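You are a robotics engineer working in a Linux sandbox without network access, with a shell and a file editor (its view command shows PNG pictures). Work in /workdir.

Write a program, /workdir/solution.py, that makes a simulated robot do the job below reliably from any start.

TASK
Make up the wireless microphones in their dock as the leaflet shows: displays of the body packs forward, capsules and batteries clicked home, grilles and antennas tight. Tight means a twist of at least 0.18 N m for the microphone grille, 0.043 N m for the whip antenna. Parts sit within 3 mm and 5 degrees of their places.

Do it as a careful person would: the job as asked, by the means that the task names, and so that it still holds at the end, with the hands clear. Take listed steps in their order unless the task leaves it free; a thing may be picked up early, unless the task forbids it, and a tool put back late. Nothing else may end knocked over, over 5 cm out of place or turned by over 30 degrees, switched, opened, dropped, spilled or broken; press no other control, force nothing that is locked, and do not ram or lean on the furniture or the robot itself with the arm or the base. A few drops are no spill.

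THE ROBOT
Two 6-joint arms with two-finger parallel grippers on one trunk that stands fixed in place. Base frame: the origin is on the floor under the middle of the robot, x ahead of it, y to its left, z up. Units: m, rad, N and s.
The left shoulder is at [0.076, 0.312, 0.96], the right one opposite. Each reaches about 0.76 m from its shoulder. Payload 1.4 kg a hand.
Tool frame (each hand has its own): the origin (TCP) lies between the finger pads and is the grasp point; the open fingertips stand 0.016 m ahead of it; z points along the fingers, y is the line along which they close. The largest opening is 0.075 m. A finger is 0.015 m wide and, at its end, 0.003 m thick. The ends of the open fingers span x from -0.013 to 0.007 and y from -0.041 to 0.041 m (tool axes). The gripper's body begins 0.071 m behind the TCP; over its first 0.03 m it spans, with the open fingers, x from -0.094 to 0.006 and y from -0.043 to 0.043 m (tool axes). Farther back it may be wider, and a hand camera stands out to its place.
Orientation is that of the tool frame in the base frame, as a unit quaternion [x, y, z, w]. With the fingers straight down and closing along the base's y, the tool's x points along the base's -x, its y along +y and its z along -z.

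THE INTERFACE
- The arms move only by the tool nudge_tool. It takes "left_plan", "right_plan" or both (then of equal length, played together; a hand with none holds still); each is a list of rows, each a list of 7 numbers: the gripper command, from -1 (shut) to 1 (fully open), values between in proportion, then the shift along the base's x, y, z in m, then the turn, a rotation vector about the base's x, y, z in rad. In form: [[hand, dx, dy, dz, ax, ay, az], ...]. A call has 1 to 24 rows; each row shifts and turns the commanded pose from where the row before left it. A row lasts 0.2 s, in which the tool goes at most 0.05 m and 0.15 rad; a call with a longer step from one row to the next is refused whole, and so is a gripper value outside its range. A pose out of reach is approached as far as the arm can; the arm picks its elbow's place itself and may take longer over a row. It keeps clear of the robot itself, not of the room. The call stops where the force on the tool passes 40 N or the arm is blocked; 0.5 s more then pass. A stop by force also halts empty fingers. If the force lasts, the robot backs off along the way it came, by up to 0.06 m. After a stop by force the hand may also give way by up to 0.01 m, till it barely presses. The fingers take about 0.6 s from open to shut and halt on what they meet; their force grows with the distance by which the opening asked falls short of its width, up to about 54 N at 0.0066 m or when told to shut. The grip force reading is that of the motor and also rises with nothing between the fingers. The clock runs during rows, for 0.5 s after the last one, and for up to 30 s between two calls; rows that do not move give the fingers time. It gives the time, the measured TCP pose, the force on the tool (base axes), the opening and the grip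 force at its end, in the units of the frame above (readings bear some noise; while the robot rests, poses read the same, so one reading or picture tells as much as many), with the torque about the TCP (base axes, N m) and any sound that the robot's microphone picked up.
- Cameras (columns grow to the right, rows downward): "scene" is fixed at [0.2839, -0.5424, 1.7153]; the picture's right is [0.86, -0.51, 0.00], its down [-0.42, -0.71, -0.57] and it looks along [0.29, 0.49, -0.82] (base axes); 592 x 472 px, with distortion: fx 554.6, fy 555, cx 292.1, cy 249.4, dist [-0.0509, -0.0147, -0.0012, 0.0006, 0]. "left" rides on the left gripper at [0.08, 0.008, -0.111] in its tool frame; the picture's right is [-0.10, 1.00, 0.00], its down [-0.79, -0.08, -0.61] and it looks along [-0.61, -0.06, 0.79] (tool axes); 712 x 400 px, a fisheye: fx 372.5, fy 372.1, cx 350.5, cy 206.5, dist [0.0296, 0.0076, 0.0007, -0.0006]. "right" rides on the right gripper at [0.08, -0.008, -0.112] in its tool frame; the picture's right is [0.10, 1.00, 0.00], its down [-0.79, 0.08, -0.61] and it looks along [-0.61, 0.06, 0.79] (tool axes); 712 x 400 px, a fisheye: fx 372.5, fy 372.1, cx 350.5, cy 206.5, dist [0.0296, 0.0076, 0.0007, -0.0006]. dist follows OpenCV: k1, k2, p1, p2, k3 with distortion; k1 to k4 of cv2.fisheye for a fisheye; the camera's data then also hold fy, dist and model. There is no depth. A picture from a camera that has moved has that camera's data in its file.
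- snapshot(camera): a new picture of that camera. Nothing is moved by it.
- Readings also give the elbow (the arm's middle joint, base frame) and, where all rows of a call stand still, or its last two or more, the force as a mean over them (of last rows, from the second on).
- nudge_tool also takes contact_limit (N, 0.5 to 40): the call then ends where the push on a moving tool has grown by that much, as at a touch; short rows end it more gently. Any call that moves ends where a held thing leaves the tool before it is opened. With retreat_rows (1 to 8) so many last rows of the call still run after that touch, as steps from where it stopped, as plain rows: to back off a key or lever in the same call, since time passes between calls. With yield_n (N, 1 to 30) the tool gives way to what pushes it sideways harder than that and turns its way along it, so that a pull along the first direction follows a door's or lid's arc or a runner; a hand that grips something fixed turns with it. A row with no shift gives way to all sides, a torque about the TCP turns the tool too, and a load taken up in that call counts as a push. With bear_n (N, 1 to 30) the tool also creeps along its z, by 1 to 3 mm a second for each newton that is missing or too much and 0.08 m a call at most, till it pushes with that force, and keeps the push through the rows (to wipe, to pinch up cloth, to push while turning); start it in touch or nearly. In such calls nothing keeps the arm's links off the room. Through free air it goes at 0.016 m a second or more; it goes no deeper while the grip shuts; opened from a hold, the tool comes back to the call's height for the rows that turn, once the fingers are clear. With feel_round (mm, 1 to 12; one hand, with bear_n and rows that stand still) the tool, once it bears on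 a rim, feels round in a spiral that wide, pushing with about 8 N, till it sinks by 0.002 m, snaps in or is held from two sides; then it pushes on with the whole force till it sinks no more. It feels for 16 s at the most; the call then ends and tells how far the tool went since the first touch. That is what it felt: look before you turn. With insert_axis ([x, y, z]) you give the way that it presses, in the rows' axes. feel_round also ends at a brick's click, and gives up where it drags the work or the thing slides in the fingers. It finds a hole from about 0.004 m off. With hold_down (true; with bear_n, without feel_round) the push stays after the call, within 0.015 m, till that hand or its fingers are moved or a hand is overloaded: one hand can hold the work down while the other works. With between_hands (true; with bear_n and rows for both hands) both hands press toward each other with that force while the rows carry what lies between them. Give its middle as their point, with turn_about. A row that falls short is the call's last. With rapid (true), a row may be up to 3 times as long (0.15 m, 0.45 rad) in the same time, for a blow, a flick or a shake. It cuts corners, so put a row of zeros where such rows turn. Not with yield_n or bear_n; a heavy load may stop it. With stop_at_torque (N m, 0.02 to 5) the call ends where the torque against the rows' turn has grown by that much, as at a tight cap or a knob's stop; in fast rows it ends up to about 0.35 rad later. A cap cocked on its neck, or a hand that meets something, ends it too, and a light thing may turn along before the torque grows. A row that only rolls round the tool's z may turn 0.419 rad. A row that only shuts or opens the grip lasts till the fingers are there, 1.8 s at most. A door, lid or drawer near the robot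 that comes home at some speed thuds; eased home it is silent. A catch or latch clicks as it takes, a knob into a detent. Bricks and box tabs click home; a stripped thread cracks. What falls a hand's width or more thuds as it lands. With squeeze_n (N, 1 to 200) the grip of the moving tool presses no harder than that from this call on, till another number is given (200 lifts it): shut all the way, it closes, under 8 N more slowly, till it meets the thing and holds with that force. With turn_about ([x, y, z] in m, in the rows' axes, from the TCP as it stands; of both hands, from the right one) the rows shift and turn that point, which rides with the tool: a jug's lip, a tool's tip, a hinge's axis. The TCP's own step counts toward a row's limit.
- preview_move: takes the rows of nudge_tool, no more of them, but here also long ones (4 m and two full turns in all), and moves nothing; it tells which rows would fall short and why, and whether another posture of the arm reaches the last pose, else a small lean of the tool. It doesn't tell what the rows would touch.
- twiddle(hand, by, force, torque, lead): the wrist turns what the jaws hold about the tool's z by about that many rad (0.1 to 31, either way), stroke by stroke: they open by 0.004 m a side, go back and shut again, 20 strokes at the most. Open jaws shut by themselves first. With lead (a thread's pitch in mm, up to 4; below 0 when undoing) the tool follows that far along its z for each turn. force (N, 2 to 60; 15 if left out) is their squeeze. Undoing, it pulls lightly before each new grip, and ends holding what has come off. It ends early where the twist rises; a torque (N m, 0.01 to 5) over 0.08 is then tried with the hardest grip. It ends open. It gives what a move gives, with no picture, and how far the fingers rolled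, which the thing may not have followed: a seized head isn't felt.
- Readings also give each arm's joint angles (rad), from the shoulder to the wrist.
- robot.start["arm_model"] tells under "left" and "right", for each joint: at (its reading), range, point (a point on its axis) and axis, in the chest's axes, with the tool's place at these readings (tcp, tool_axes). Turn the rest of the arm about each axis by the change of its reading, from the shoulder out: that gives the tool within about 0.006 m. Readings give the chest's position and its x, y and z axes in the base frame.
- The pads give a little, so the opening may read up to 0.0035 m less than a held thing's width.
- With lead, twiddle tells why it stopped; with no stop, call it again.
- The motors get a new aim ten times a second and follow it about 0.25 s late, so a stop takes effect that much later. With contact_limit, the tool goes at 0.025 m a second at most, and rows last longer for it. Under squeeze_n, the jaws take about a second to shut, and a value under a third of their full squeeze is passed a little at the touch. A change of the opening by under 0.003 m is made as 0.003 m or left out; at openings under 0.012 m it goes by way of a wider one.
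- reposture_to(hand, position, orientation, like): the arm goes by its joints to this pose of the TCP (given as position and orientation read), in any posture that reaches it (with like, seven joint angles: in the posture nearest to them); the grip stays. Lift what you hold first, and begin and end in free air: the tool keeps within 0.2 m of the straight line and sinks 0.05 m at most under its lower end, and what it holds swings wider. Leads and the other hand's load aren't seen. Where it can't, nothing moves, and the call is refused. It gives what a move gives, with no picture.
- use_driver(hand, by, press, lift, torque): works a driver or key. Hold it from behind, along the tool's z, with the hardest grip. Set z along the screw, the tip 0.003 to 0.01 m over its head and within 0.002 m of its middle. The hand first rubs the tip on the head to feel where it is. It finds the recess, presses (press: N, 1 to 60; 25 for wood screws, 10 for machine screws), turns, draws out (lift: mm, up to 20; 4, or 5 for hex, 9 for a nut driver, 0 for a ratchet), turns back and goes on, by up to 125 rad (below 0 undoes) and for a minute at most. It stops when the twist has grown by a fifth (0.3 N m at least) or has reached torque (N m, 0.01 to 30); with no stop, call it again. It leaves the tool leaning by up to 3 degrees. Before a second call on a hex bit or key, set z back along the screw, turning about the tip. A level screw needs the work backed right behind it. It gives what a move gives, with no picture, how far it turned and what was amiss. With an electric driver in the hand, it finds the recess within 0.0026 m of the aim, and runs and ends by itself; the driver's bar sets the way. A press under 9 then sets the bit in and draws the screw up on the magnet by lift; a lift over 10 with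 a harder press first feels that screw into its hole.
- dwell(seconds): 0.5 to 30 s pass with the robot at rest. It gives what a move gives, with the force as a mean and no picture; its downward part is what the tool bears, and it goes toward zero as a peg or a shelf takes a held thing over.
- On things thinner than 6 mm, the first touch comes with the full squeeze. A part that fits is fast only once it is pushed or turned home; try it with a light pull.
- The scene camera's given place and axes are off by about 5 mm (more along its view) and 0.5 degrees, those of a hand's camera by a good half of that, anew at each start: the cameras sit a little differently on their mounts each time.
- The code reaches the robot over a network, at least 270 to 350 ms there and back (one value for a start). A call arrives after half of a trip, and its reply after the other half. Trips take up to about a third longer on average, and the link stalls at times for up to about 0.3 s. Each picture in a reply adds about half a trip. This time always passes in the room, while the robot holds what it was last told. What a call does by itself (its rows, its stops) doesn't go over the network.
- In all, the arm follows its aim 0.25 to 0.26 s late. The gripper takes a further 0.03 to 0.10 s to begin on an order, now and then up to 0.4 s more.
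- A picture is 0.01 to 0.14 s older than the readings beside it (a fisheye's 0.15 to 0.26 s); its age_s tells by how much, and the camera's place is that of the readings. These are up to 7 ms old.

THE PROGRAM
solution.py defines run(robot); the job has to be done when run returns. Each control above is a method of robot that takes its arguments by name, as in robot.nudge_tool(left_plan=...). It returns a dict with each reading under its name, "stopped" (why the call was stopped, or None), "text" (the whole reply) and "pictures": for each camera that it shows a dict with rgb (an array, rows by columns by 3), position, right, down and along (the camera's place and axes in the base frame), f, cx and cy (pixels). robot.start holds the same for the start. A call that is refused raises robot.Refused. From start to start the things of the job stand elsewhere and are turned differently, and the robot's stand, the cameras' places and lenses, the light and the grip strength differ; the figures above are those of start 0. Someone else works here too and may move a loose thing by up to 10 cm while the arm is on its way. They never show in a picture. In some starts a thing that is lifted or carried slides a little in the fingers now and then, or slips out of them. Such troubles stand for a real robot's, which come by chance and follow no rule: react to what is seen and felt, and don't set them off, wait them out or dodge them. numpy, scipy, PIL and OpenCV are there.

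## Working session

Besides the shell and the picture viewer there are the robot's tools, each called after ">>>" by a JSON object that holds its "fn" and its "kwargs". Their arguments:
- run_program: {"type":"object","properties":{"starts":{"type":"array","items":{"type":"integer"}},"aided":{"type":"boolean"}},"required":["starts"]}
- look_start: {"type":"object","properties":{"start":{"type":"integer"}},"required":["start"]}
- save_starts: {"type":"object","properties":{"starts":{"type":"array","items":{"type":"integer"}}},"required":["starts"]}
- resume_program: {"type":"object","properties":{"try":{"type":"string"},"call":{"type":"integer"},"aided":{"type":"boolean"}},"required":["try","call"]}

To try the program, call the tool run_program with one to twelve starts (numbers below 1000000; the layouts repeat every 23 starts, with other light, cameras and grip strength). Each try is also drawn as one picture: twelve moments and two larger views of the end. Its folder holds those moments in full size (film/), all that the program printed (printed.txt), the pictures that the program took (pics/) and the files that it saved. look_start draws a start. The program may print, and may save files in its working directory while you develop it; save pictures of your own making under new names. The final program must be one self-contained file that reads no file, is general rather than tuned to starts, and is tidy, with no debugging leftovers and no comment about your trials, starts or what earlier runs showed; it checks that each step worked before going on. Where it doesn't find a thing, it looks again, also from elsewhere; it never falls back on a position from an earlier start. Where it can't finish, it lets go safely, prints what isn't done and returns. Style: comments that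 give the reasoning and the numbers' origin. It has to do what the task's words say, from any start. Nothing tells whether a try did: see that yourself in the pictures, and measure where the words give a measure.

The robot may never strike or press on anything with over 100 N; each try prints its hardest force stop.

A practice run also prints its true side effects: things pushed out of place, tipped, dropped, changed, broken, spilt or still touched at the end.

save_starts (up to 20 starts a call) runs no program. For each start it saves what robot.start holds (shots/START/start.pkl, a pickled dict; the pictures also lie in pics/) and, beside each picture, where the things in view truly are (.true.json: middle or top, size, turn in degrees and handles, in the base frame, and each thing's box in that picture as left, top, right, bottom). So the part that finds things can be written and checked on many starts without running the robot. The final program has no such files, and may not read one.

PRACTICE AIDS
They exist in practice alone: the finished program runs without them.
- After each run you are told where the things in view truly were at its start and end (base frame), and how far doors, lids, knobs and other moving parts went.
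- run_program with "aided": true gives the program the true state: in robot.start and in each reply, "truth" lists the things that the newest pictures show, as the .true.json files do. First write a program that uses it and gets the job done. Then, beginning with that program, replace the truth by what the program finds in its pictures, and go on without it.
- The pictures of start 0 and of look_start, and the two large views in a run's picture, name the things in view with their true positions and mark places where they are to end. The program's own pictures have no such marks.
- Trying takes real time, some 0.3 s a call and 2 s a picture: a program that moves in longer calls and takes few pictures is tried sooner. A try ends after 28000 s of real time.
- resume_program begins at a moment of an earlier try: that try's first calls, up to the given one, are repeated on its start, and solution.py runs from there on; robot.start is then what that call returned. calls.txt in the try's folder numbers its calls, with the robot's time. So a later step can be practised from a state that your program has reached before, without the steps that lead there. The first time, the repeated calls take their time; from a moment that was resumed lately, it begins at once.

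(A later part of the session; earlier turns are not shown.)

View /workdir/view/a.png

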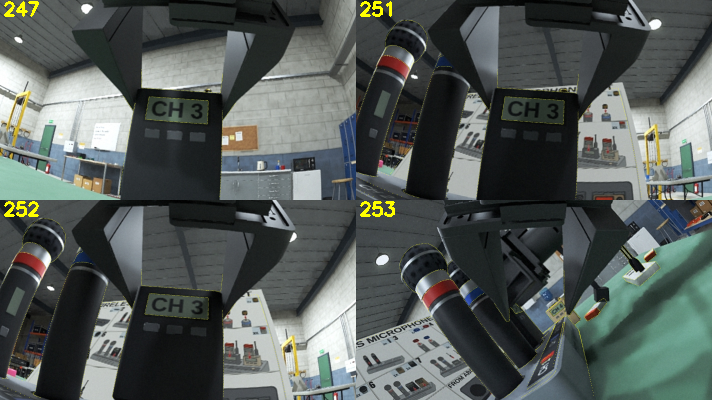

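```bash
cd /workdir && for f in runs/04[0-3]_start*/dbg.txt; do awk -v F=$f '/^== /{p=($0~/pack/)} p&&/legs|hop|set in|lowered|seen|result/{n++; if(n<=14) print substr(F,6,11), $0}' $f; done | grep -v start78 | sed 's/  */ /g' | cut -c1-125 | head -70
```

```text
040_start40 legs [('right', 70, 0, 0.7, 1.4)]
040_start40 legs [('right', 70, 0, 0.4, 1.4)]
040_start40 hop [0. 0.] lined up [ 0.1 0. 0.6 0.8 -0.2 1.1] black (616 -47 832 y-88 t0)
040_start40 set in [-1.1 -0.9 -7.8 -6. 12.5 0.9] black (616 -48 824 y-88 t0)
040_start40 lowered 0 [-0.1 0. 0.2 -1.3 5.3 1.4] black (616 -47 797 y-88 t0)
040_start40 seen [-1.7 -0.4 0.8 -4. 33.7 0.4] black (616 -47 797 y-88 t0) dock(605 -18 765 y-88 t0)
040_start40 result [0.4 0.3 0.7] true black pack c=[0.616, -0.047, 0.796] z=[0.752, 0.841] yaw -88.0 tilt 0; est-true [-1.7 3
040_start40 legs [('right', 10, 8, 0.6, 1.7), ('right', 60, 0, 1.9, 1.4)]
040_start40 legs [('right', 60, 0, 0.7, 1.4)]
040_start40 hop [0. 0.] lined up [ 2.6 1.3 7.2 -1.6 14.6 0.4] beige (622 -127 839 y-89 t4)
040_start40 set in [-0.2 0.3 -4.2 -6.2 30.4 0. ] beige (620 -128 828 y-89 t5)
040_start40 lowered 0 [ 1. -0.2 6.9 -16.6 -2.4 14.1] beige (620 -128 803 y-88 t4)
040_start40 lowered 2 [ 0.4 0. 5.3 -16.6 -2.6 14.1] beige (619 -128 803 y-88 t3)
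040_start40 lowered 5 [ -0.5 -0.3 3.4 -19.1 -0.3 14.9] beige (619 -128 801 y-88 t3)
040_start49 legs [('right', 0, 8, 0.6, 1.7), ('left', 75, 7, 1.9, 1.5)]
040_start49 legs [('right', 0, 8, 0.6, 1.7), ('left', 75, 7, 1.9, 1.5)]
040_start49 legs [('right', 0, 8, 0.6, 1.7), ('left', 75, 7, 1.9, 1.5)]
040_start49 legs [('right', 0, 8, 0.6, 1.7), ('left', 75, 7, 1.9, 1.5)]
040_start49 legs [('right', 0, 8, 0.6, 1.7), ('left', 75, 7, 1.9, 1.5)]
040_start49 legs [('right', 0, 8, 0.6, 1.7), ('left', 75, 7, 1.9, 1.5)]
040_start49 legs [('left', 50, 8, 0.8, 2.0), ('left', 65, 4, 1.8, 1.2)]
040_start49 legs [('left', 50, 8, 0.8, 2.0), ('left', 65, 4, 1.8, 1.2)]
040_start49 legs [('left', 50, 8, 0.8, 2.0), ('left', 65, 4, 1.8, 1.2)]
040_start49 legs [('left', 50, 8, 0.8, 2.0), ('left', 65, 4, 1.8, 1.2)]
040_start49 legs [('left', 50, 8, 0.8, 2.0), ('left', 65, 4, 1.8, 1.2)]
040_start49 legs [('left', 50, 8, 0.8, 2.0), ('left', 65, 4, 1.8, 1.2)]
043_start70 legs [('right', 65, 7, 0.5, 1.6)]
043_start70 hop [0. 0.] lined up [ 1.9 1.4 8. 6.9 -5.2 3.5] black (540 13 840 y109 t1)
043_start70 set in [-2.1 -0.2 -6.5 -2.7 12.1 3.2] black (538 11 826 y109 t0)
043_start70 lowered 0 [ 0.6 -0.6 0.1 -0.9 -7. -3.3] black (539 12 797 y109 t1)
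043_start70 seen [ 1.1 0.7 1.1 -3. -12.2 -22.3] black (538 12 797 y109 t1) dock(558 -13 765 y110 t0)
043_start70 result [0.5 0.6 0.3] true black pack c=[0.539, 0.011, 0.796] z=[0.752, 0.841] yaw 109.0 tilt 0; est-true [ 1.7 -0
043_start70 legs [('right', 0, 8, 0.5, 1.6), ('left', 30, 10, 1.6, 1.5)]
043_start70 legs [('left', 30, 10, 0.4, 1.5)]
043_start70 hop [0. 0.] lined up [ 1.1 -0.9 2.5 -13.2 4.2 8.1] beige (512 89 834 y111 t1)
043_start70 set in [ -0.5 -0.4 -3.2 -10.6 8.9 5.5] beige (510 89 829 y111 t1)
043_start70 lowered 0 [-0.7 -1.2 1.9 -5.6 -1.1 -1. ] beige (510 88 797 y111 t2)
043_start70 lowered 2 [-0.8 -0.8 1.5 -2.8 -0.3 -0.6] beige (510 88 797 y111 t2)
043_start70 lowered 5 [-1.5 -0.5 0.8 -1.5 0.7 -3.4] beige (510 88 797 y111 t2)
043_start70 seen [ 0.9 -2.3 0.1 -4.1 -9. 5.6] beige (511 88 797 y111 t2) dock(558 -13 765 y110 t0)
043_start74 legs [('right', 20, 8, 0.6, 1.7), ('right', 70, 1, 1.9, 1.9)]
043_start74 legs [('right', 70, 1, 0.7, 2.0)]
043_start74 hop [0. 0.] lined up [ 2.3 0.4 7. 3.2 -11.3 -7.8] black (590 -184 839 y-88 t1)
043_start74 set in [-1. -0.5 -4.6 1.3 8.4 -5.6] black (588 -185 827 y-88 t0)
043_start74 lowered 0 [ 0.3 -0.7 0.9 0.7 -5.6 -3.5] black (589 -185 797 y-88 t1)
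043_start74 seen [-0.4 -1.3 1.1 -1.8 24.4 -2.5] black (589 -185 797 y-88 t1) dock(577 -156 765 y-88 t0)
043_start74 result [0.9 0.3 0.9] true black pack c=[0.589, -0.185, 0.796] z=[0.752, 0.841] yaw -88.0 tilt 0; est-true [ 2.8 -
043_start74 legs [('right', -15, 8, 0.5, 1.8), ('right', 65, 2, 1.7, 1.3)]
043_start74 legs [('right', 65, 2, 0.5, 1.3)]
043_start74 hop [0. 0.] lined up [ 1.9 0.3 6.1 -9.5 -70.8 28.5] beige (591 -265 838 y-85 t1)
043_start74 set in [ 2.1 -0.3 -2.8 -9.6 -67.1 25.8] beige (592 -266 830 y-85 t1)
043_start74 lowered 0 [ 15.7 -4.3 26.1 -14.4 -68.9 -2.9] beige (600 -267 824 y-89 t12)
043_start74 lowered 2 [ 15.7 -2.8 25.1 -17.2 -72.1 4.4] beige (600 -267 824 y-89 t12)
043_start74 lowered 5 [ 13.8 -2.4 22. -17.6 -63.8 13.4] beige (599 -266 822 y-88 t12)
043_start75 legs [('right', 0, 10, 0.4, 1.7), ('left', 65, 0, 1.7, 1.6)]
043_start75 legs [('left', 65, 0, 0.5, 1.6)]
043_start75 legs [('left', 65, 0, 0.5, 1.6)]
043_start75 hop [0. 0.] lined up [ 1.2 -1.4 6.1 -15. -4.2 16.1] black (603 2 838 y-73 t1)
043_start75 set in [-0.8 0.7 -5.4 -6.5 7. 15. ] black (601 4 827 y-73 t1)
043_start75 lowered 0 [ 0.7 -0. 1.1 -13. -5.8 10.9] black (602 3 797 y-74 t1)
043_start75 seen [ -0.2 -2. 1.5 -20.6 6.8 4.6] black (602 3 797 y-74 t1) dock(584 29 765 y-74 t0)
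043_start75 result [0.3 0.9 0.5] true black pack c=[0.602, 0.003, 0.796] z=[0.752, 0.841] yaw -74.0 tilt 0; est-true [-3. -0.
043_start75 legs [('right', 40, 2, 0.7, 1.5)]
043_start75 hop [0. 0.] lined up [ 0.8 0.5 2.8 7.9 3.3 -6. ] beige (626 -75 833 y-74 t1)
043_start75 set in [-1.8 -1. -4.8 6.1 14. -6.9] beige (624 -76 826 y-74 t1)
043_start75 lowered 0 [-0.3 -0.5 1.7 2.4 2.1 1.9] beige (624 -76 797 y-73 t1)
043_start75 lowered 2 [-0.7 -0.2 0.7 -2.8 0.9 -1.9] beige (624 -76 797 y-74 t1)
043_start75 seen [ -5.5 -2.3 1.1 -34.8 86.1 -28.6] beige (624 -76 797 y-74 t1) dock(584 29 765 y-74 t0)
043_start76 legs [('right', 40, 4, 0.7, 1.9)]
043_start76 hop [0. 0.] lined up [ 3.4 2.1 13.1 21.4 -6.9 26.1] black (605 -17 845 y89 t2)
```

```bash
cd /workdir && cat runs/04[0-3]_start*/dbg.txt | grep "short by" | sed 's/.*\] //' | python3 -c "
import sys,re,collections
C=collections.defaultdict(list); ex={}
for l in sys.stdin:
    m=re.search(r'row \d+: (.*?); short by ([\d.]+) m and ([\d.]+)',l)
    if m: C[m[1]].append((float(m[2]),float(m[3]))); ex[m[1]]=l
    else: print('??',l[:200])
for k,v in C.items(): print(k,len(v),sorted(v)[::max(1,len(v)//6)]); print('   ',ex[k][:420])
"; cat runs/04[0-3]_start*/dbg.txt | grep surprise | sed 's/  */ /g' | cut -c1-120 | awk 'NR%3==0' | head -20
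```

```text
the arm can't take that pose from this posture 3 [(0.0, 0.07), (0.006, 0.017), (0.019, 0.035)]
    left hand out of reach, approached as far as the arm can: row 15 (row 15: the arm can't take that pose from this posture; short by 0.006 m and 0.017 rad) | stops so far: 2

the arm would meet the other arm 105 [(0.0, 0.07), (0.004, 0.0), (0.007, 0.017), (0.01, 0.017), (0.011, 0.017), (0.025, 0.035), (0.042, 0.07)]
    right hand out of reach, approached as far as the arm can: row 3 (row 3: the arm would meet the other arm; short by 0.009 m and 0.0 rad)

joint 4 at its end (1 is at the shoulder) 7 [(0.011, 0.017), (0.018, 0.052), (0.023, 0.07), (0.024, 0.07), (0.024, 0.07), (0.031, 0.087), (0.033, 0.105)]
    right hand out of reach, approached as far as the arm can: row 24 (row 24: joint 4 at its end (1 is at the shoulder); short by 0.023 m and 0.07 rad) | stops so far: 2

the arm would meet the robot's body 2 [(0.007, 0.017), (0.008, 0.017)]
    right hand out of reach, approached as far as the arm can: row 16 (row 16: the arm would meet the robot's body; short by 0.007 m and 0.017 rad) | stops so far: 2, the hardest at 284 N

joint 6 at its end (1 is at the shoulder) 2 [(0.006, 0.017), (0.006, 0.017)]
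    left hand out of reach, approached as far as the arm can: row 12 (row 12: joint 6 at its end (1 is at the shoulder); short by 0.006 m and 0.017 rad)

the arm is stretched 2 [(0.013, 0.017), (0.017, 0.035)]
    right hand out of reach, approached as far as the arm can: row 3 (row 3: the arm is stretched; short by 0.017 m and 0.035 rad)

 [338] surprise [-2.9 20.7 12.3 10.4 24.8 13. ] [ -0.3 1.3 -20.1] q [ -39.7 93.2 107.1 9.8 -100.6 44.7] F [ 0.3 -1. 3.6]
 [688] surprise [ -7.5 50.6 9.1 -80.5 5.3 11.5] [ 16.7 2.6 -21.6] q [31.4 70.7 97.9 86.8 -2.9 6.6] F [-3.2 -0.4 0.5]
 [729] surprise [ 306.2 795.4 -174.4 85.2 -186.6 -1.5] [105.1 66.9 -47.7] q [ 49.4 -100.6 187.6 122.2 18.6 0.1] F [ 0.7 
 [762] surprise [ -47.9 -81.1 260.3 -141.2 2.9 11.4] [-14.5 -2. -44.3] q [-75.2 -11.9 144.2 144.3 -0.3 -1.1] F [ 2.3 -1.
 [814] surprise [ -0.5 43.6 -2.4 -36.7 -3.4 1.9] [ 8.4 1.9 -18.5] q [31.2 73.4 97.6 83. -2.4 7. ] F [-3.6 -1. -0.4]
 [1440] surprise [ 1631.1 -1511.2 817.6 1600.5 -769.8 192.1] [599.1 860.3 363.5] q [-83.1 132.7 87.8 -29.3 76.7 -19.2] F
 [1495] surprise [1791.2 -365.3 -648.3 1102.5 -819.3 1275.3] [338. 384.3 123.3] q [ -99.1 16.4 234.9 19.8 81.8 -127.5] F
 [1540] surprise [-22.1 -33.1 13.3 25.2 1.8 -22.2] [ -4.3 -14.7 9.8] q [32.4 68. 97. 88.6 2.1 1.3] F [2.8 1.5 0.4]
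 [1713] surprise [ 1625.1 -1328.6 450.2 1645.8 -1039.1 365.2] [501.2 765.8 337.9] q [-82.5 114.4 124.8 -33.8 103.9 -36.5
 [1769] surprise [ -0.1 46.8 -15.8 -15.3 -6.4 -1.1] [ 6.4 1.8 -17.4] q [ 45.2 69.4 106.4 73.4 0.1 3.1] F [-6.3 -3.3 -2. 
 [1808] surprise [-66.7 -48.3 96.2 -15.4 -14.8 25.9] [-24.6 -3.2 -14.8] q [-73.3 -15.1 160.4 131.6 1.5 -2.6] F [ 1.6 -2.
 [1868] surprise [1462. -780. -177.4 1149.9 -561.4 976. ] [236.8 581.2 252.8] q [-66.2 58.8 187.9 15.6 55.8 -97.6] F [ 0
 [663] surprise [ -1. 44.6 -13.1 -15.6 1.4 -3. ] [ 5.5 1.5 -17.6] q [33.5 78.1 91.2 88.5 3.2 4.7] F [-4.1 -1.9 -0.4]
 [724] surprise [ 47.3 149.2 -280.1 251.3 -259.1 498.1] [-1.2 4.2 -4.9] q [35.5 83.2 88.1 88.6 -8.3 21.6] F [-0.1 0.1 -0
 [1694] surprise [ -1.4 49.2 -19.3 -32. 1.8 -11.5] [ 11. 2.9 -15.8] q [34.4 70.7 97.3 90.1 0.2 11.1] F [-5.6 -1.4 -2.4]
 [1721] surprise [1600.6 -840. -348.5 1427.1 -516.7 1262.5] [400.6 533.5 253.6] q [ -80.1 64.6 205.1 -12.4 51.5 -126.2] 
 [1753] surprise [-20.6 -47.2 30. 19.1 12.7 -15.3] [ -6.6 -12.7 12.2] q [35.7 70. 97.2 89.3 -0.6 11.7] F [1.1 1.5 1.5]
 [188] surprise [ 126. -365. 833.9 -365.6 -46.3 -112.1] [-49.5 57.2 -42.5] q [ 55.9 116.5 28.8 59.3 -13.8 19.2] F [-3.2 
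 [1346] surprise [25.7 7.4 1.7 -7.3 -2. 7.8] [-9. 13.4 -3.7] q [ 62.2 65. 161.4 -44.4 -4.2 1.4] F [-2.3 -2.1 0.7]
 [2873] surprise [ -0.2 71.7 -106. 40.8 -29.9 6.7] [12.7 6.1 -1.4] q [ 79. 58.6 127.3 50.7 -19.4 -149.5] F [0.5 0.8 0. ]
```

```bash
cd /workdir && cp -r src dev/src_ctx9 && python3 - <<'E'
import sys; sys.path.insert(0,'dev')
from ed import *
# ---- arm
edit('src/d_arm.py',
("        self.aim, self.aim_unsure = self.read, False\n","        self.aim, self.aim_unsure = self.read, False\n        self.reserve = 0.0  # room that the robot has been found to want round itself beyond the usual\n"))
between('src/d_arm.py',"    def play_rows(","    def allow_for_strain",'''    def take_back(self, rows):
        """These last rows are not going to be played."""
        for row in reversed(rows):
            self.aim = moved(self.aim, -np.array(row[1:]))
        self.goal, self.command = self.q, joints_for(self.side, self.aim)

    def play_rows(self, rows, **options):
        """The robot cuts short a row that would take it too near itself, and the rows after it then go astray.
        So longer moves are previewed, and any shortfall ends a move."""
        for first in range(0, len(rows), 24):
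            plan = {self.side + '_plan': rows[first:first + 24]}
            try:
                if len(rows) > 3 and 'short by' in self.robot.preview_move(**plan)['text']:
                    self.take_back(rows[first:])
                    self.reserve += 5 * MM
                    raise Trouble('the %s arm would come too near the robot itself' % self.side)
                reply = self.robot.nudge_tool(**plan, **options)
            except self.robot.Refused as refusal:
                self.take_back(rows[first:])
                raise Trouble('the %s arm refused a move: %s' % (self.side, refusal)) from refusal
            self.take(reply)
            self.partner.take(reply)
            self.heard += reply.get('heard') or ''
            if reply['stopped'] or 'short by' in reply['text']:
                self.lose_aim()
                raise Trouble('the %s arm was stopped: %s' % (self.side, reply['stopped'] or 'it fell short'))

    def follow(self, path, speed=1.0, push=None, free=True, rest=0):
        """Go along a path of joint readings. After a move in free air, learn from where it ended."""
        start = self.q
        self.play_rows(self.rows(path, speed, push) + [[self.grip] + [0.0] * 6] * rest)
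        if not free:
            return
        surprise = gap(self.aim, tool_at(self.side, self.q + self.lag.at(self.q, self.lean)))
        if self.aim_unsure:
            self.lose_aim()
            self.aim_unsure = False
        elif np.linalg.norm(surprise[:3]) > 0.018 or np.linalg.norm(surprise[3:]) > 0.07:
            # Friction explains a third of that at most: the arm has met something.
            print('   [%d] surprise' % self.robot.n, surprise * 1e3, 'q', self.q * 100, 'F', self.force)  # DEV
            self.goal, self.aim_unsure = self.q, True
            raise Trouble('the %s arm did not get where it was sent' % self.side)
        else:
            self.lag.learn(self.q, self.lean, self.command - self.q, np.linalg.norm(self.q - start))

    def stiffness_at(self, point):
        """How many newtons it takes to raise a point of the tool by a metre."""
        return 1 / np.sum(self.jacobian_at(point)[2] ** 2 / STIFFNESS)

''')
between('src/d_arm.py',"    def balls(",None,'''    def balls(self, q, as_read=False):
        """Centres and radii of balls that enclose the camera, its strut, the gripper's motor, the wrist's and the links.

        Their sizes are fitted to the places at which previews say that the arms would meet.
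        """
        shoulder, elbow, pitch, wrist, tool = self.frames(q, as_read)
        camera = self.mount[:3, 3]
        groups = [(tool, 0.022, [camera - 0.009 * self.mount[:3, 2]]),
                  (tool, 0.012, [(x, camera[1], -0.112) for x in (0.02, 0.04, 0.06)]),
                  (tool, 0.034, [(-0.044, 0, z) for z in (-0.115, -0.15)]),
                  (wrist, 0.036, [(x, 0, 0) for x in (0, -0.036, -0.073)]),
                  (pitch, 0.036, [(0, 0, 0.037)]), (pitch, 0.052, [(0, 0, 0)]),
                  (elbow, 0.058, [(-0.035 * (1 - k), 0, k * FOREARM) for k in np.arange(6) / 6]),
                  (shoulder, 0.068, [(0, 0, k * UPPER_ARM) for k in np.arange(4) / 4])]
        return (np.concatenate([place(frame, centres) for frame, _, centres in groups], -2),
                np.array([radius for _, radius, centres in groups for _ in centres]))
''')
edit('src/e_sight.py',("links[9 * own:]","links[11 * own:]"),
("""# The robot's shelf, column and mast, measured in the scene pictures.""","""# The robot's shelf, column, mast and turntables, measured in the scene pictures."""),
("""tube(35, 900, 1500, HAND_COLOUR, at=(-20, 0))])""","""tube(35, 900, 1500, HAND_COLOUR, at=(-20, 0))]
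              + [tube(40, 900, 1000, HAND_COLOUR, at=base[:2] / MM) for base in BASE.values()])"""),
("""            if rating.shown < 0.5:
""","""            # A part of a long thing would fit as well farther along it.
            if rating.shown < (0.85 if thing.shape in LARGE and seen[thing][1] > 0.6 else 0.5):
"""),
("""                thing.grain = view.grain(thing.middle)
""","""                whole = thing.shape not in LARGE or canvas.rate(thing.shape, thing.T[None]).shown > 0.85
                thing.grain = view.grain(thing.middle) if whole else np.inf
"""),
("""        self.fell = False
""","""        self.fell = False
        self.slide = None  # the spread by which it may slide in a hand or a seat
"""))
# ---- room
between('src/e_world.py',"    def room(","    def ways_out",'''    def skin(self, arm, q, opening, loaded, as_read=False):
        """Points of an arm at each posture of a stack, and their thicknesses. With `loaded`, of what it holds too."""
        opening = np.broadcast_to(opening, len(q))[:, None, None] / 2 * np.array([0, 1, 0])
        held = [place(inverse(arm.T) @ t.T, t.shape.skin) for t in self.things if loaded and t.rides_on(arm)]
        hand = np.concatenate([FINGER_SKINS[0] - opening, FINGER_SKINS[1] + opening,
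                               np.vstack([PALM_SKIN] + held) + 0 * opening], 1)
        centres, radii = arm.balls(q, as_read)
        # Far from the TCP the skin's points lie wider apart and the pose is less sure.
        thick = np.clip(0.06 * np.linalg.norm(hand[0], axis=1) - 0.001, 0, 0.005)
        return np.concatenate([place(arm.frames(q, as_read)[-1], hand), centres], 1), np.r_[thick, radii]

    def self_room(self, arm, q, opening, partner, loaded=False):
        """The least distance between an arm and the rest of the robot; `partner` is the other's posture and opening.

        The robot also keeps clear of itself by its own readings: by 5 mm between the arms, by 25 mm from the trunk.
        """
        rooms = []
        for as_read in (False, True):
            points, thick = self.skin(arm, q, opening, loaded and not as_read, as_read)
            thick = thick + as_read * (0.005 + arm.reserve)
            theirs, radii = arm.partner.balls(partner[0], as_read)
            sparse = np.r_[:len(thick) - len(radii):4, -len(radii):0]
            apart = np.linalg.norm(points[:, sparse, None] - theirs, axis=-1) - radii - thick[sparse, None]
            rooms += [apart.min((1, 2)), nearest(points, thick, arm.partner.bodies(*partner, as_read)),
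                      nearest(points[:, :-4], thick[:-4] + as_read * 0.02, [(TRUNK, np.eye(4))])]  # the upper arm stands on it
        return np.min(rooms, 0)

    def room(self, arm, q, opening, loaded=False, instead=None, low=False, partner=None):
        """The least distance between arm and surroundings at each posture of a stack.

        `instead` maps things to the poses that they will have by then, or to None. With `low`, nearness
        to the table counts less: fingertips that brush it do no harm.
        """
        instead, partner = instead or {}, partner or (arm.partner.q, arm.partner.width)
        points, thick = self.skin(arm, q, opening, loaded)
        poses = [(t.shape, instead.get(t, t.T)) for t in self.things if not t.rides_on(arm)]
        height = (points[..., 2] - TABLE_Z - thick).min(1)
        return np.min([(height - 0.7 * MM) * 3 if low else height, self.self_room(arm, q, opening, partner, loaded),
                       nearest(points, thick, [body for body in poses if body[1] is not None])], 0)

''')
between('src/e_world.py',"        for batch in (order[k:k + 30]",None,'''        batches = [order[k:k + 30] for k in range(0, len(order), 30)]
        # First those from which a strip on either side of the points shows as well.
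        for strip, batch in product((0.015, 0), batches):
            for theirs in (arm.partner.q, *busy):
                batch = batch[self.room(arm, q[batch], arm.width, partner=(theirs, WIDEST)) > 0.02] if len(batch) else batch
            for k in batch:
                view, across = View(arm.lens, cameras[k]), strip * unit(np.cross(UP, points[0] - cameras[k, :3, 3]))
                spots = np.vstack([points - across, points, points + across])
                pixels, away = view.project(spots), np.linalg.norm(spots - view.eye, axis=1)
                depth = render(view.eye, unit(spots - view.eye), others + arm.bodies(q[k]))[0]
                sight = view.eye + np.linspace(0, 1, 30)[:, None, None] * (points - view.eye)
                if (view.shows(pixels, 25).all() and (depth > away - 0.035).all()
                        and (np.linalg.norm(sight[:, :, None] - centres, axis=-1) > radii).all()):
                    yield q[k]
''')
# ---- pairs
between('src/f_plan.py',"        self.cost = np.where((tools[..., 2, 2] < 0.2) & (tools[..., 2, 0]","        best, worst, entry",'''        self.opening = grasps.width[0] + SWING_GAP
        cost = np.where((tools[..., 2, 2] < 0.2) & (tools[..., 2, 0] < 0.1), strain(self.q) + grasps.cost, NO)
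        self.cost = self.cleared(cost, 2, 5 * MM, lambda q: world.room(
            arm, q, self.opening, instead=instead, partner=(arm.partner.home, WIDEST)))

    def cleared(self, cost, dear, scale, room_at):
        cost = cost.copy()
        where = np.nonzero(np.isfinite(cost))
        for part in (tuple(w[k:k + 200] for w in where) for k in range(0, len(where[0]), 200)):
            room = room_at(self.q[part])
            cost[part] += np.where(room > 2.5 * MM, dear * np.exp(-np.abs(room) / scale), NO)
        return cost

    def widest(self, partner=None):
        """The best (cost, grasp, lowest heading, highest heading, heading to come and go by).

        Wide swings need few strokes. Beside a `partner` (posture, opening), a wide berth matters more.
        """
        at, away = self.cost if partner is None else self.cleared(
            self.cost, 6, 12 * MM, lambda q: self.world.self_room(self.arm, q, self.opening, partner))
        toll = 30 if partner is None else 10
''')
edit('src/f_plan.py',("        self.world, self.arm, self.grasps, self.instead = world, arm, grasps, instead\n","        self.world, self.arm = world, arm\n"),
("(cost, arm, grasp, swing).","(cost, arm, grasp)."),
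("""                swing = swings.widest((holds.q[0, k, g], holding.width[g]), toll=12)
                if swing[0] + cost[k, g] < best[0]:
                    best = (swing[0] + cost[k, g], holder, rot_z(k * SWING_STEP) @ holding.T[g], swing)
""","""                total = cost[k, g] + swings.widest((holds.q[0, k, g], holding.width[g]))[0]
                if total < best[0]:
                    best = (total, holder, rot_z(k * SWING_STEP) @ holding.T[g])
"""))
# ---- seats
between('src/g_skills.py',"class Fit:","class Seat:",'''class Fit:
    """Heights are in mm above a part's final place: it first meets its seat at `entry`, is safe to let go
    below `release`, and is lowered to `landing` if it can be. `aim` is how exactly it has to be lined up,
    and `play` how far it can shift (mm) and lean (degrees) once it sits."""

    def __init__(self, entry, release, landing, squeeze, aim, play, **station):
        self.entry, self.release, self.landing, self.aim = entry * MM, release * MM, landing * MM, aim * MM
        self.squeeze, self.play, self.station = squeeze, spread_of(*play), {'gap': RELEASE_GAP, **station}
        self.stops = np.linspace(self.landing, max(self.release - 3 * MM, self.landing), 4)


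RING_FIT, PACK_FIT = Fit(20, 11, 0, 15, 0.5, (0.3, 0.3)), Fit(36, 24, 0, 50, 0.5, (0.6, 0.7))
FITS = {
    HANDLE: Fit(36, 20, 0, 40, 0.8, (0.4, 0.4)), RED_RING: RING_FIT, BLUE_RING: RING_FIT,
    CAPSULE: Fit(8, 4.5, 1.5, 35, 0.5, (0.3, 0.3), pushing=True),
    GRILLE: Fit(36, 6, 3, 30, 0.5, (0.3, 0.3)),
    BLACK_PACK: PACK_FIT, BEIGE_PACK: PACK_FIT,
    # On its short stud the antenna stands safely only once its thread has caught, so it is turned at once.
    ANTENNA: Fit(6, 3.9, 1.8, 15, 0.4, (0.15, 0.3), swing=3),
    # The antenna stands 6 mm from the battery's side, so the fingers can only start the battery in its slot.
    BATTERY: Fit(47.5, 38.5, 35.5, 30, 0.5, (0.3, 0.4), gap=5 * MM),
}


''')
between('src/g_skills.py',"    def at(self, height):","# ------------------------------------------------------------------",'''    @property
    def base(self):
        if self.below.part is None:
            raise Trouble('the %s is not there' % self.below.name)
        return self.below.part

    def at(self, height):
        """The pose of a part so high above its place."""
        return self.base.T @ self.home @ shift(0, 0, height)

    def miss(self, thing):
        """How far a part's foot is off the seat's axis, how high it is above its place, and how much it leans."""
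        local = inverse(self.at(0)) @ thing.T
        return np.hypot(*local[:2, 3]), local[2, 3], angle_between(local[:3, 2], UP)

    def sits(self):
        aside, height, lean = self.miss(self.part)
        return np.hypot(aside, max(height, 0)) < 3 * MM and lean < 5 * DEG

    def stations(self, thing, grasps=None):
        """Where the part is best let go, and else the highest place from which it slides home by itself."""
        fit = self.fit
        for height in np.unique(fit.stops[[0, -1]]):
            yield Station(self.world, thing, self.at(height), fit.entry - height + 0.02, grasps=grasps, **fit.station)


''')
edit('src/g_skills.py',
("""        length, share = self.world.look(arm).get(thing, (0, 0))
        if not thing.loose and length > 8 and share < 0.65:
            slide = thing.seat.fit.slide if thing.seat else SLIDE_IN_HAND
            share = max(share, self.world.retrace(arm, thing, slide)[1])
""","""        self.seen = self.world.look(arm)
        length, share = self.seen.get(thing, (0, 0))
        if not thing.loose and length > 8 and share < 0.65:
            share = max(share, self.world.retrace(arm, thing, thing.slide)[1])
"""),
("        self.world = world\n\n    def travel","        self.world, self.seen = world, {}\n\n    def travel"),
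("""            raise Trouble('the fingers did not get round""","""            print('   miss', gap(arm.T, T) * 1e3, arm.force, tr(world, thing))  # DEV
            raise Trouble('the fingers did not get round"""),
("""        thing.rest_on(arm, small_move(miss) @ inverse(grasp), IN_HAND, np.zeros(3))
        thing.seat, arm.load, arm.load_width = None, thing, arm.width
        arm.lag.carry(0.6)
        arm.go(shift(0, 0, start.lift) @ arm.T)
        self.check_load(arm)
""","""        seated, T = not thing.loose, arm.T
        thing.rest_on(arm, small_move(miss) @ inverse(grasp), IN_HAND, np.zeros(3))
        thing.seat, thing.slide, arm.load, arm.load_width = None, SLIDE_IN_HAND, thing, arm.width
        arm.lag.carry(0.6)
        if seated:
            arm.lag.carry(0.6 + self.creep(arm, lambda height: shift(0, 0, height) @ T, start.lift, 5))
        arm.go(shift(0, 0, start.lift) @ T)
        self.check_load(arm)

    def creep(self, arm, tool, goal, most):
        \"\"\"Slide the held thing up or down its seat to a height; `tool` gives the tool's pose for each height.

        At full reach one newton bends the arm by a centimetre and tilts the hand, which would jam the part. So the
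        steps are short, and what they fall short by is made up for by a straight push, of `most` newtons at most.
        A part that sticks is eased to each side in turn. Gives the last push.
        \"\"\"
        def height():
            return place(arm.T, foot)[2] - place(tool(0), foot)[2]

        foot = arm.load.local[:3, 3]
        way, force, stalls = np.sign(goal - height()), 0.0, 0
        while stalls < len(WIGGLES) and way * (goal - height()) > 1.5 * MM:
            was, wiggle = height(), shift(arm.load.T[:3, :2] @ WIGGLES[stalls])
            step = way * min(8 * MM, abs(goal - was) + 1.5 * MM)
            T = wiggle @ tool(was + step)
            arm.follow([arm.joints(T)], speed=0.25, free=False, push=(force * UP, place(T, foot)))
            stalls += way * (height() - was) < 1.5 * MM
            print('   creep %.1f' % force, 'to go %.1f' % ((goal - height()) * 1e3), gap(arm.T, tool(height())) * 1e3, tr(self.world, arm.load))  # DEV
            force = np.clip(force + 0.7 * (was + step - height()) * arm.stiffness_at(place(T, foot)), -most, most)
        return force
"""),
("FULL_SQUEEZE = 200\n","WIGGLES = np.array([(0, 0), (0, -2), (0, 2), (2, 0), (-2, 0)]) * MM\nFULL_SQUEEZE = 200\n"),
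("""        for poses, drop in tries + [(world.places(thing), drop) for drop in (0, 3, 10, 25)]:""","""        for poses, drop in tries + [(world.places(thing), drop) for drop in (0, 3, 8)]:"""),
("""        raise Trouble('no place to put the %s down' % thing.name)
""","""        self.lay_down(arm)
        raise Trouble('the %s lay askew in the hand' % thing.name)

    def lay_down(self, arm):
        \"\"\"Bring the held thing as low over the table as it goes, let it settle as it likes, and count it as lost.\"\"\"
        world, thing = self.world, arm.load
        spots = np.unique(place(np.array(world.places(thing) or [thing.T]), [thing.shape.centre])[:, 0, :2].round(2), axis=0)
        outward = np.arctan2(*(spots - BASE[arm.side][:2]).T[::-1])
        tools = (shift(*spots.T, TABLE_Z) @ leaning(outward, np.arange(-20, 61, 10)[:, None] * DEG)).reshape(-1, 4, 4)
        lowest = place(tools, np.vstack([place(thing.local, thing.shape.skin), *FINGER_SKINS]))[..., 2].min(1)
        tools = shift(0, 0, TABLE_Z + 3 * MM - lowest) @ tools
        q = arm.joints(tools)
        cost = strain(q) + 200 * place(tools @ thing.local, [thing.shape.centre])[:, 0, 2]
        cost[world.room(arm, q, arm.width + APPROACH_GAP, low=True) < MM] = NO
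        if cost.min() < NO:
            self.travel(arm, arm.joints(shift(0, 0, 0.03) @ tools[cost.argmin()]))
            arm.go(tools[cost.argmin()])
            self.lose(thing)
            self.let_go(arm, APPROACH_GAP)
"""))
between('src/g_skills.py',"    def plan(self, thing, seat):","    def fetch(",'''    def plan(self, thing, seat):
        """Legs that bring a thing to its seat. Between close neighbours the jaws open less."""
        stops = [Station(self.world, thing, T, toll=1.2) for T in self.world.places(thing)]
        lift = 0.03 if thing.loose else FITS[thing.shape].entry + 0.01
        starts = [Station(self.world, thing, thing.T, lift, opening) for opening in (APPROACH_GAP, RELEASE_GAP)]
        return next((legs for goal in seat.stations(thing) for start in starts if (legs := plan_legs(start, goal, stops))), None)

    def spin_for(self, arm, seat):
        """The best turn about the seat's axis with which the held thing can go in, or None."""
        a = self.world.arms.index(arm)
        return next((inverse(goal.T) @ goal.pose_for(a, 0) for goal in seat.stations(arm.load, self.held_grasp(arm))
                     if goal.check().best()[a, 0] < NO), None)

''')
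edit('src/g_skills.py',("""                if arm.load in things and stop is None:
                    goal = seat.station(arm.load, self.held_grasp(arm)).check()
                    if goal.best()[arms.index(arm), 0] < NO:
                        return arm, inverse(goal.T) @ goal.pose_for(arms.index(arm), 0)
""","""                if arm.load in things and stop is None and (spin := self.spin_for(arm, seat)) is not None:
                    return arm, spin
"""))
between('src/h_fitting.py',"    def insert(","    def press(",'''    def watch(self, arm, eyes, seat):
        """Look at the held thing and its seat with each of these arms' cameras."""
        shares = []
        for eye in eyes:
            self.sees(eye, arm.load)
            length, share = self.seen.get(seat.base, (0, 0))
            shares += [share] * int(length > 8)
        if max(shares, default=1) < 0.45:
            raise Trouble('the %s is not where it was thought to be' % seat.below.name)

    def hover(self, arm, eyes, seat, spin, hop):
        """Line the held thing up over its seat, till new pictures ask for no more than a trifle."""
        thing, fit, askew = arm.load, seat.fit, True
        for _ in range(4):
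            if askew:
                arm.go(self.tool_for(arm, seat.at(fit.entry + HOVER) @ spin), 0.3, 2 * MM, thing.local[:3, 3])
            self.watch(arm, eyes, seat)
            mouth = place(seat.at(fit.entry - MM), (*hop, 0))
            was = self.landing(arm, mouth)[1].max()
            askew = np.abs(gap(thing.T, seat.at(0) @ spin)[3:]).max() > 1.5 * DEG or was > 10 * MM
            if not askew and self.line_up(arm, mouth, fit.aim) and was < 4 * fit.aim:
                break

    def lowest_stop(self, arm, seat, spin):
        """How far the hand can follow the thing into its seat, the way that it lies in the fingers now."""
        q = arm.joints(self.tool_for(arm, seat.at(seat.fit.stops) @ spin))
        clear = (joint_room(q) > 0) & (self.world.room(arm, q, arm.width, low=True) > -MM)
        if not clear.any():
            raise Trouble('the %s has turned in the hand' % arm.load.name)
        return seat.fit.stops[clear.argmax()]

    def insert(self, arm, seat, spin):
        """Set the held thing into its seat, so far that it can be let go."""
        thing, fit = arm.load, seat.fit

        def tool(height):
            return self.tool_for(arm, seat.at(height) @ spin)

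        self.carry_to(arm, seat.at(fit.entry + 0.02) @ spin)
        mouth = place(seat.at(fit.entry), [(0, 0, 0), (0, 0, 0.008)])
        eyes = self.call_witness(arm, mouth, tool(fit.entry), tool(self.lowest_stop(arm, seat, spin)))
        self.watch(arm, eyes, seat)
        for hop in HOPS:
            self.lowest_stop(arm, seat, spin)
            self.hover(arm, eyes, seat, spin, hop)
            print('   hop', np.array(hop) * 1e3, 'lined up', gap(thing.T, seat.at(fit.entry) @ spin) * 1e3, tr(self.world, thing))  # DEV
            bottom = self.lowest_stop(arm, seat, spin)
            for _ in range(3):
                turns = self.landing(arm, seat.at(fit.entry - 0.005)[:3, 3])[0]
                arm.trim(np.eye(6)[1] * turns[1])
                if seat.miss(thing)[1] < fit.entry - 0.003:
                    break
            print('   set in', gap(thing.T, seat.at(fit.entry) @ spin) * 1e3, tr(self.world, thing))  # DEV
            # A part that slips off under a push sends the hand diving, so only one in a deep seat gets pushed.
            if bottom < seat.miss(thing)[1] < fit.entry - 2.5 * MM:
                self.creep(arm, tool, bottom, 3 * (fit.entry - fit.landing > 0.01))
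            if seat.miss(thing)[1] < fit.release:
                self.relax(arm)
                thing.shake(1)
                seat.base.shake(1)
                self.watch(arm, eyes, seat)
                aside, height, _ = seat.miss(thing)
                print('   seen', gap(thing.T, seat.at(fit.landing) @ spin) * 1e3, tr(self.world, thing, seat.base))  # DEV
                if aside < 2.5 * MM and -3 * MM < height < fit.release:
                    return
            if seat.miss(thing)[1] < fit.entry - 0.01:
                self.creep(arm, tool, fit.entry, 3)
            self.withdraw(arm, shift(0, 0, fit.entry + HOVER - seat.miss(thing)[1]) @ arm.T)
            arm.allow_for_strain()
            self.check_load(arm)
        raise Trouble('the %s did not go in' % seat.name)

    def leave_in(self, arm, seat, spin, height):
        """Let go of a part that comes to rest in its seat at about that height; it may also stick or slide on."""
        thing = arm.load
        thing.seat, thing.slide = seat, spread_of((0, 0, max(seat.miss(thing)[1] / MM, 4) / 2), 0)
        thing.rest_on(seat.base, seat.home @ shift(0, 0, height) @ spin, seat.fit.play, seat.home[:3, 3])
        thing.loosen(0.3 * thing.slide)
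        self.let_go(arm, seat.fit.station['gap'])
        self.confirm(arm, thing)

''')
between('src/i_job.py',"        if seat.turned < 3.4 * TURN:","    def complete(",'''        if seat.turned < RUN_DOWN:
            strokes = self.lone_strokes(grille)
            while seat.turned < RUN_DOWN:
                strokes.stroke(10)
                seat.turned += strokes.high - strokes.low
            strokes.leave()
            self.sink(seat)
            self.confirm(strokes.arm, grille)
        cost, *plan = plan_pair(world, handle, grille, handle.T, world.arms)
        print('   pair cost %.1f' % cost)  # DEV
        tight = self.tighten_in_dock(seat, *plan) if plan else self.tighten_in_air(seat)
        if not tight:
            raise Trouble('the %s did not come tight' % seat.name)

    def tighten(self, holder, grille):
        """The holding arm stands still, so its wrist reads the twist to about 0.04 N m."""
        grille.parent.shake(1)
        self.sees(holder, grille.parent)
        swing = Swings(self.world, holder.partner, grille.T, TURNING[GRILLE]).widest((holder.q, holder.width))
        if swing[0] == NO:
            return False
        strokes = Strokes(self, holder.partner, grille, swing)
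        squeeze, twist, idle = 24, 0, -holder.torque[2]
        while twist < 0.3 and strokes.turned < 2 * TURN:
            twist = strokes.stroke(squeeze)[1] - idle
            if twist > 0.1:
                squeeze = min(1.3 * squeeze, 54)
        strokes.leave()
        self.park(holder.partner)
        return twist >= 0.3

    def tighten_in_dock(self, seat, holder, hold):
        self.park(holder.partner)
        self.approach(holder, seat.base, hold, HOLDING.width[0], SWING_GAP)
        self.grip(holder, seat.base, HOLDING.width[0], FULL_SQUEEZE)
        tight = self.tighten(holder, seat.part)
        self.let_go(holder, SWING_GAP)
        return tight

    def tighten_in_air(self, seat):
        """Only one arm reaches the socket: it lifts the microphone toward the other, and puts it back after."""
        world, grille, socket, handle = self.world, seat.part, seat.below, seat.base
        start = Station(world, handle, handle.T, socket.fit.entry + 0.02, SWING_GAP, HOLDING).check()
        flatness = 20 * place(HOLDING.T, (-0.09, 0, -0.07))[:, 0, 2]
        if start.cost.min() == NO:
            raise Trouble('no hand can hold the %s' % socket.name)
        a, g = np.unravel_index((start.best() + flatness).argmin(), start.best().shape)
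        holder = world.arms[a]
        self.pick(holder, handle, start, g)
        holder.shut(FULL_SQUEEZE)
        places = [shift(x, y, handle.T[2, 3] + 0.03) for x in (0.4, 0.5, 0.6) for y in (-0.1, 0, 0.1)]
        plans = [plan_pair(world, handle, grille, T, [holder], self.held_grasp(holder)) for T in places]
        k = np.argmin([plan[0] for plan in plans])
        print('   air', [round(float(plan[0]), 1) for plan in plans])  # DEV
        tight = False
        if plans[k][0] < NO:
            self.carry_to(holder, places[k] @ plans[k][2] @ handle.local)
            tight = self.tighten(holder, grille)
        self.mount(socket)
        return tight

''')
between('src/i_job.py',"    def complete(","    def attend_to(",'''    def complete(self, seat):
        if not (seat.part or self.loose(seat)):
            raise Trouble('it is nowhere to be seen')
        if seat is self.dock:
            self.world.all(DOCK)[0].seat = seat
            return
        if seat.below.part is None and seat.below is not self.dock:
            self.complete(seat.below)
        if seat.part is None:
            seat.clicked, seat.turned = False, 0.0
            self.mount(seat)
        if seat.shape in PRESSES:
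            seat.clicked = seat.clicked or self.press_with_fingertips(seat)
            if not seat.clicked:
                raise Trouble('the %s did not click' % seat.name)
        elif seat.shape is GRILLE:
            self.screw_grille(seat)
        elif seat.shape is ANTENNA:
            self.screw_antenna(seat)
        elif not seat.sits():
            # No click or twist vouches for this part, and one view may mislead.
            self.inspect(seat.part)
            if not seat.sits():
                seat.part.seat = None
                raise Trouble('the %s does not sit in its place' % seat.name)
        print('   result', np.array(seat.miss(seat.part)) / [MM, MM, DEG], vs_truth(self.world, seat.part))  # DEV

    def clear_hands(self, put_down=False):
        """After trouble: let go of what is only gripped, lift what is held, and bring both arms home."""
        world = self.world
        for turn, arm in product(range(4), world.arms):
            try:
                if arm.grip == -1 and not arm.load:
                    arm.open_to(arm.width + RELEASE_GAP + 1.5 * MM)
                if turn < 1 + bool(arm.load):
                    continue
                if arm.load and (put_down or not arm.parked):
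                    self.check_load(arm)
                    if world.room(arm, arm.q[None], arm.width, loaded=True)[0] < 3 * MM:
                        T = arm.T
                        self.creep(arm, lambda height, T=T: shift(0, 0, height) @ T, 0.04, 3)
                    if put_down:
                        self.set_aside(arm)
                self.park(arm)
            except Trouble as trouble:
                print(trouble)

''')
edit('src/i_job.py',("ATTEMPTS = 6\n","RUN_DOWN = 3.9 * TURN  # the grille's thread is three turns long, and the handle goes along by up to a fifth\nATTEMPTS = 6\n"),
("""                self.clear_hands()
""","""                self.clear_hands()
                world.look()
"""),
("""        world = self.world
        for _ in range(ATTEMPTS):""","""        world = self.world
        for arm in world.arms:
            arm.reserve = 0
        for _ in range(ATTEMPTS):"""),
("""        loose = sorted(self.loose(seat), key=lambda t: np.linalg.norm(t.middle - seat.at(0)[:3, 3]))
""","""        loose = sorted(self.loose(seat), key=lambda t: np.linalg.norm(t.middle - seat.at(0)[:3, 3]))
        if not loose:
            raise Trouble('it is nowhere to be seen')
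"""),
("""        if not (seat.part or self.loose(seat)):
            raise Trouble('it is nowhere to be seen')
        if seat is self.dock:
            self.world.all(DOCK)[0].seat = seat
            return
""","""        if seat is self.dock:
            if not self.world.all(DOCK):
                raise Trouble('it is nowhere to be seen')
            self.world.all(DOCK)[0].seat = seat
            return
"""))
edit('src/g_skills.py',("        if np.abs(arm.goal - arm.home).max() > 0.1:\n","        if not arm.parked:\n"))
edit('src/d_arm.py',("    def rates(self):\n        T = self.T","    @property\n    def parked(self):\n        return np.abs(self.goal - self.home).max() < 0.1\n\n    def rates(self):\n        T = self.T"))
edit('src/g_skills.py',("        return self.base.T @ self.home @ shift(0, 0, height)","        return self.base.T @ self.home @ shift(0, 0, height)"))
edit('dev/dbg.py',("            r = getattr(s.r, name)(**kw); s.n += 1\n","            if LIVE and s.t > CAP[0]: raise SystemExit('time cap')\n            r = getattr(s.r, name)(**kw); s.n += 1\n            if name == 'preview_move':\n                if 'short by' in r['text']: print('   [%d] preview: %s' % (s.n, r['text'][:300].replace('\\n', ' | ')))\n                if LIVE: pickle.dump((s.n, name, kw, r, LOOKS[0] + 1), s.f)\n                return r\n"),("LOOKS = [0]\n","LOOKS, CAP = [0], [4200]\n"))
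E
python3 dev/lint.py; dev/build.sh dev/full.py; cat dev/t24.py | head -20
```

```text
# python3 dev/t24.py RUN first last : calls with pose, force, and the aim's lead
from offline import *
G=load(); globals().update(G); import builtins; print=builtins.print
np.set_printoptions(precision=0,suppress=True,linewidth=200)
def q_of(r,side):
    a,m=r[side+'_joint angles'],1 if side=='left' else -1
    return np.array([-m*a[0],a[1],a[3],a[4],m*(a[5]-np.pi/2),-m*a[6]])
def T_of(r,side): return pose(Rotation.from_quat(r[side+'_orientation']).as_matrix(),r[side+'_position'])
if __name__=='__main__':
  d=sorted(glob.glob(f'runs/{sys.argv[1]}*'))[-1]; start,log=read_log(d); a,b=map(int,sys.argv[2:4]); aim={s:T_of(start,s) for s in BASE}
  for n,name,kw,r,look in log:
    if n>b: break
    if name!='nudge_tool':
        if n>=a: print(n,'look',look,kw['camera'])
        continue
    side='left' if 'left_plan' in kw else 'right'; rows=np.array(kw[side+'_plan'])
    for row in rows: aim[side]=moved(aim[side],row[1:])
    T=T_of(r,side)
    if r['stopped']: aim[side]=T
    if n>=a: print(n,side[0],len(rows),'g%.2f'%rows[-1,0],'w%.1f'%(r[side+'_width']*1e3),'p',T[:3,3]*1e3,'q',q_of(r,side)*100,'lead',(joints_for(side,aim[side])-joints_for(side,T))*1e3,'F',np.array(r[side+'_contact_force']),r['stopped'] or '',r.get('heard') or '','SHORT' if 'short' in r['text'] else '')
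```

```bash
cd /workdir && python3 - <<'E'
import sys; sys.path.insert(0,'dev')
from ed import *
edit('src/h_fitting.py',("if aside < 2.5 * MM and -3 * MM < height < fit.release:","if aside < 2.5 * MM and height < fit.release:"))
edit('src/g_skills.py',("        if not thing.loose and length > 8 and share < 0.65:","        if not thing.loose and thing.parent is not arm.partner and length > 8 and share < 0.65:"))
between('src/g_skills.py',"        way, force, stalls = np.sign","    def tool_for",'''        way, force, stalls = np.sign(goal - height()), 0.0, 0
        for _ in range(25):
            was, wiggle = height(), shift(arm.load.T[:3, :2] @ WIGGLES[stalls])
            step = way * min(8 * MM, abs(goal - was) + 1.5 * MM)
            T = wiggle @ tool(was + step)
            arm.follow([arm.joints(T)], speed=0.25, free=False, push=(force * UP, place(T, foot)))
            left, stalled = way * (goal - height()), way * (height() - was) < 1.5 * MM
            print('   creep %.1f' % force, 'to go %.1f' % (left * 1e3), gap(arm.T, tool(height())) * 1e3, tr(self.world, arm.load))  # DEV
            stalls += stalled and way * force > most / 2
            if left < 1.5 * MM or stalls == len(WIGGLES) or (stalled and (left < 4 * MM or not most)):
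                break
            force = np.clip(force + 0.7 * (was + step - height()) * arm.stiffness_at(place(T, foot)), -most, most)
        return force

''')
edit('dev/t24.py',("    if name!='nudge_tool':\n","    if name=='preview_move': continue\n    if name!='nudge_tool':\n"))
edit('dev/dry.py',("'   seen',","'   seen','   creep',"))
E
python3 dev/lint.py; dev/build.sh dev/full.py; time W=420 dev/dryall.sh 0 1 2 3 4 5 6 7 8 9 10 11
```

```text
Still running in the background as job /tmp/bash_jobs.1000/9f4953e292a8 (pid 10107).
```

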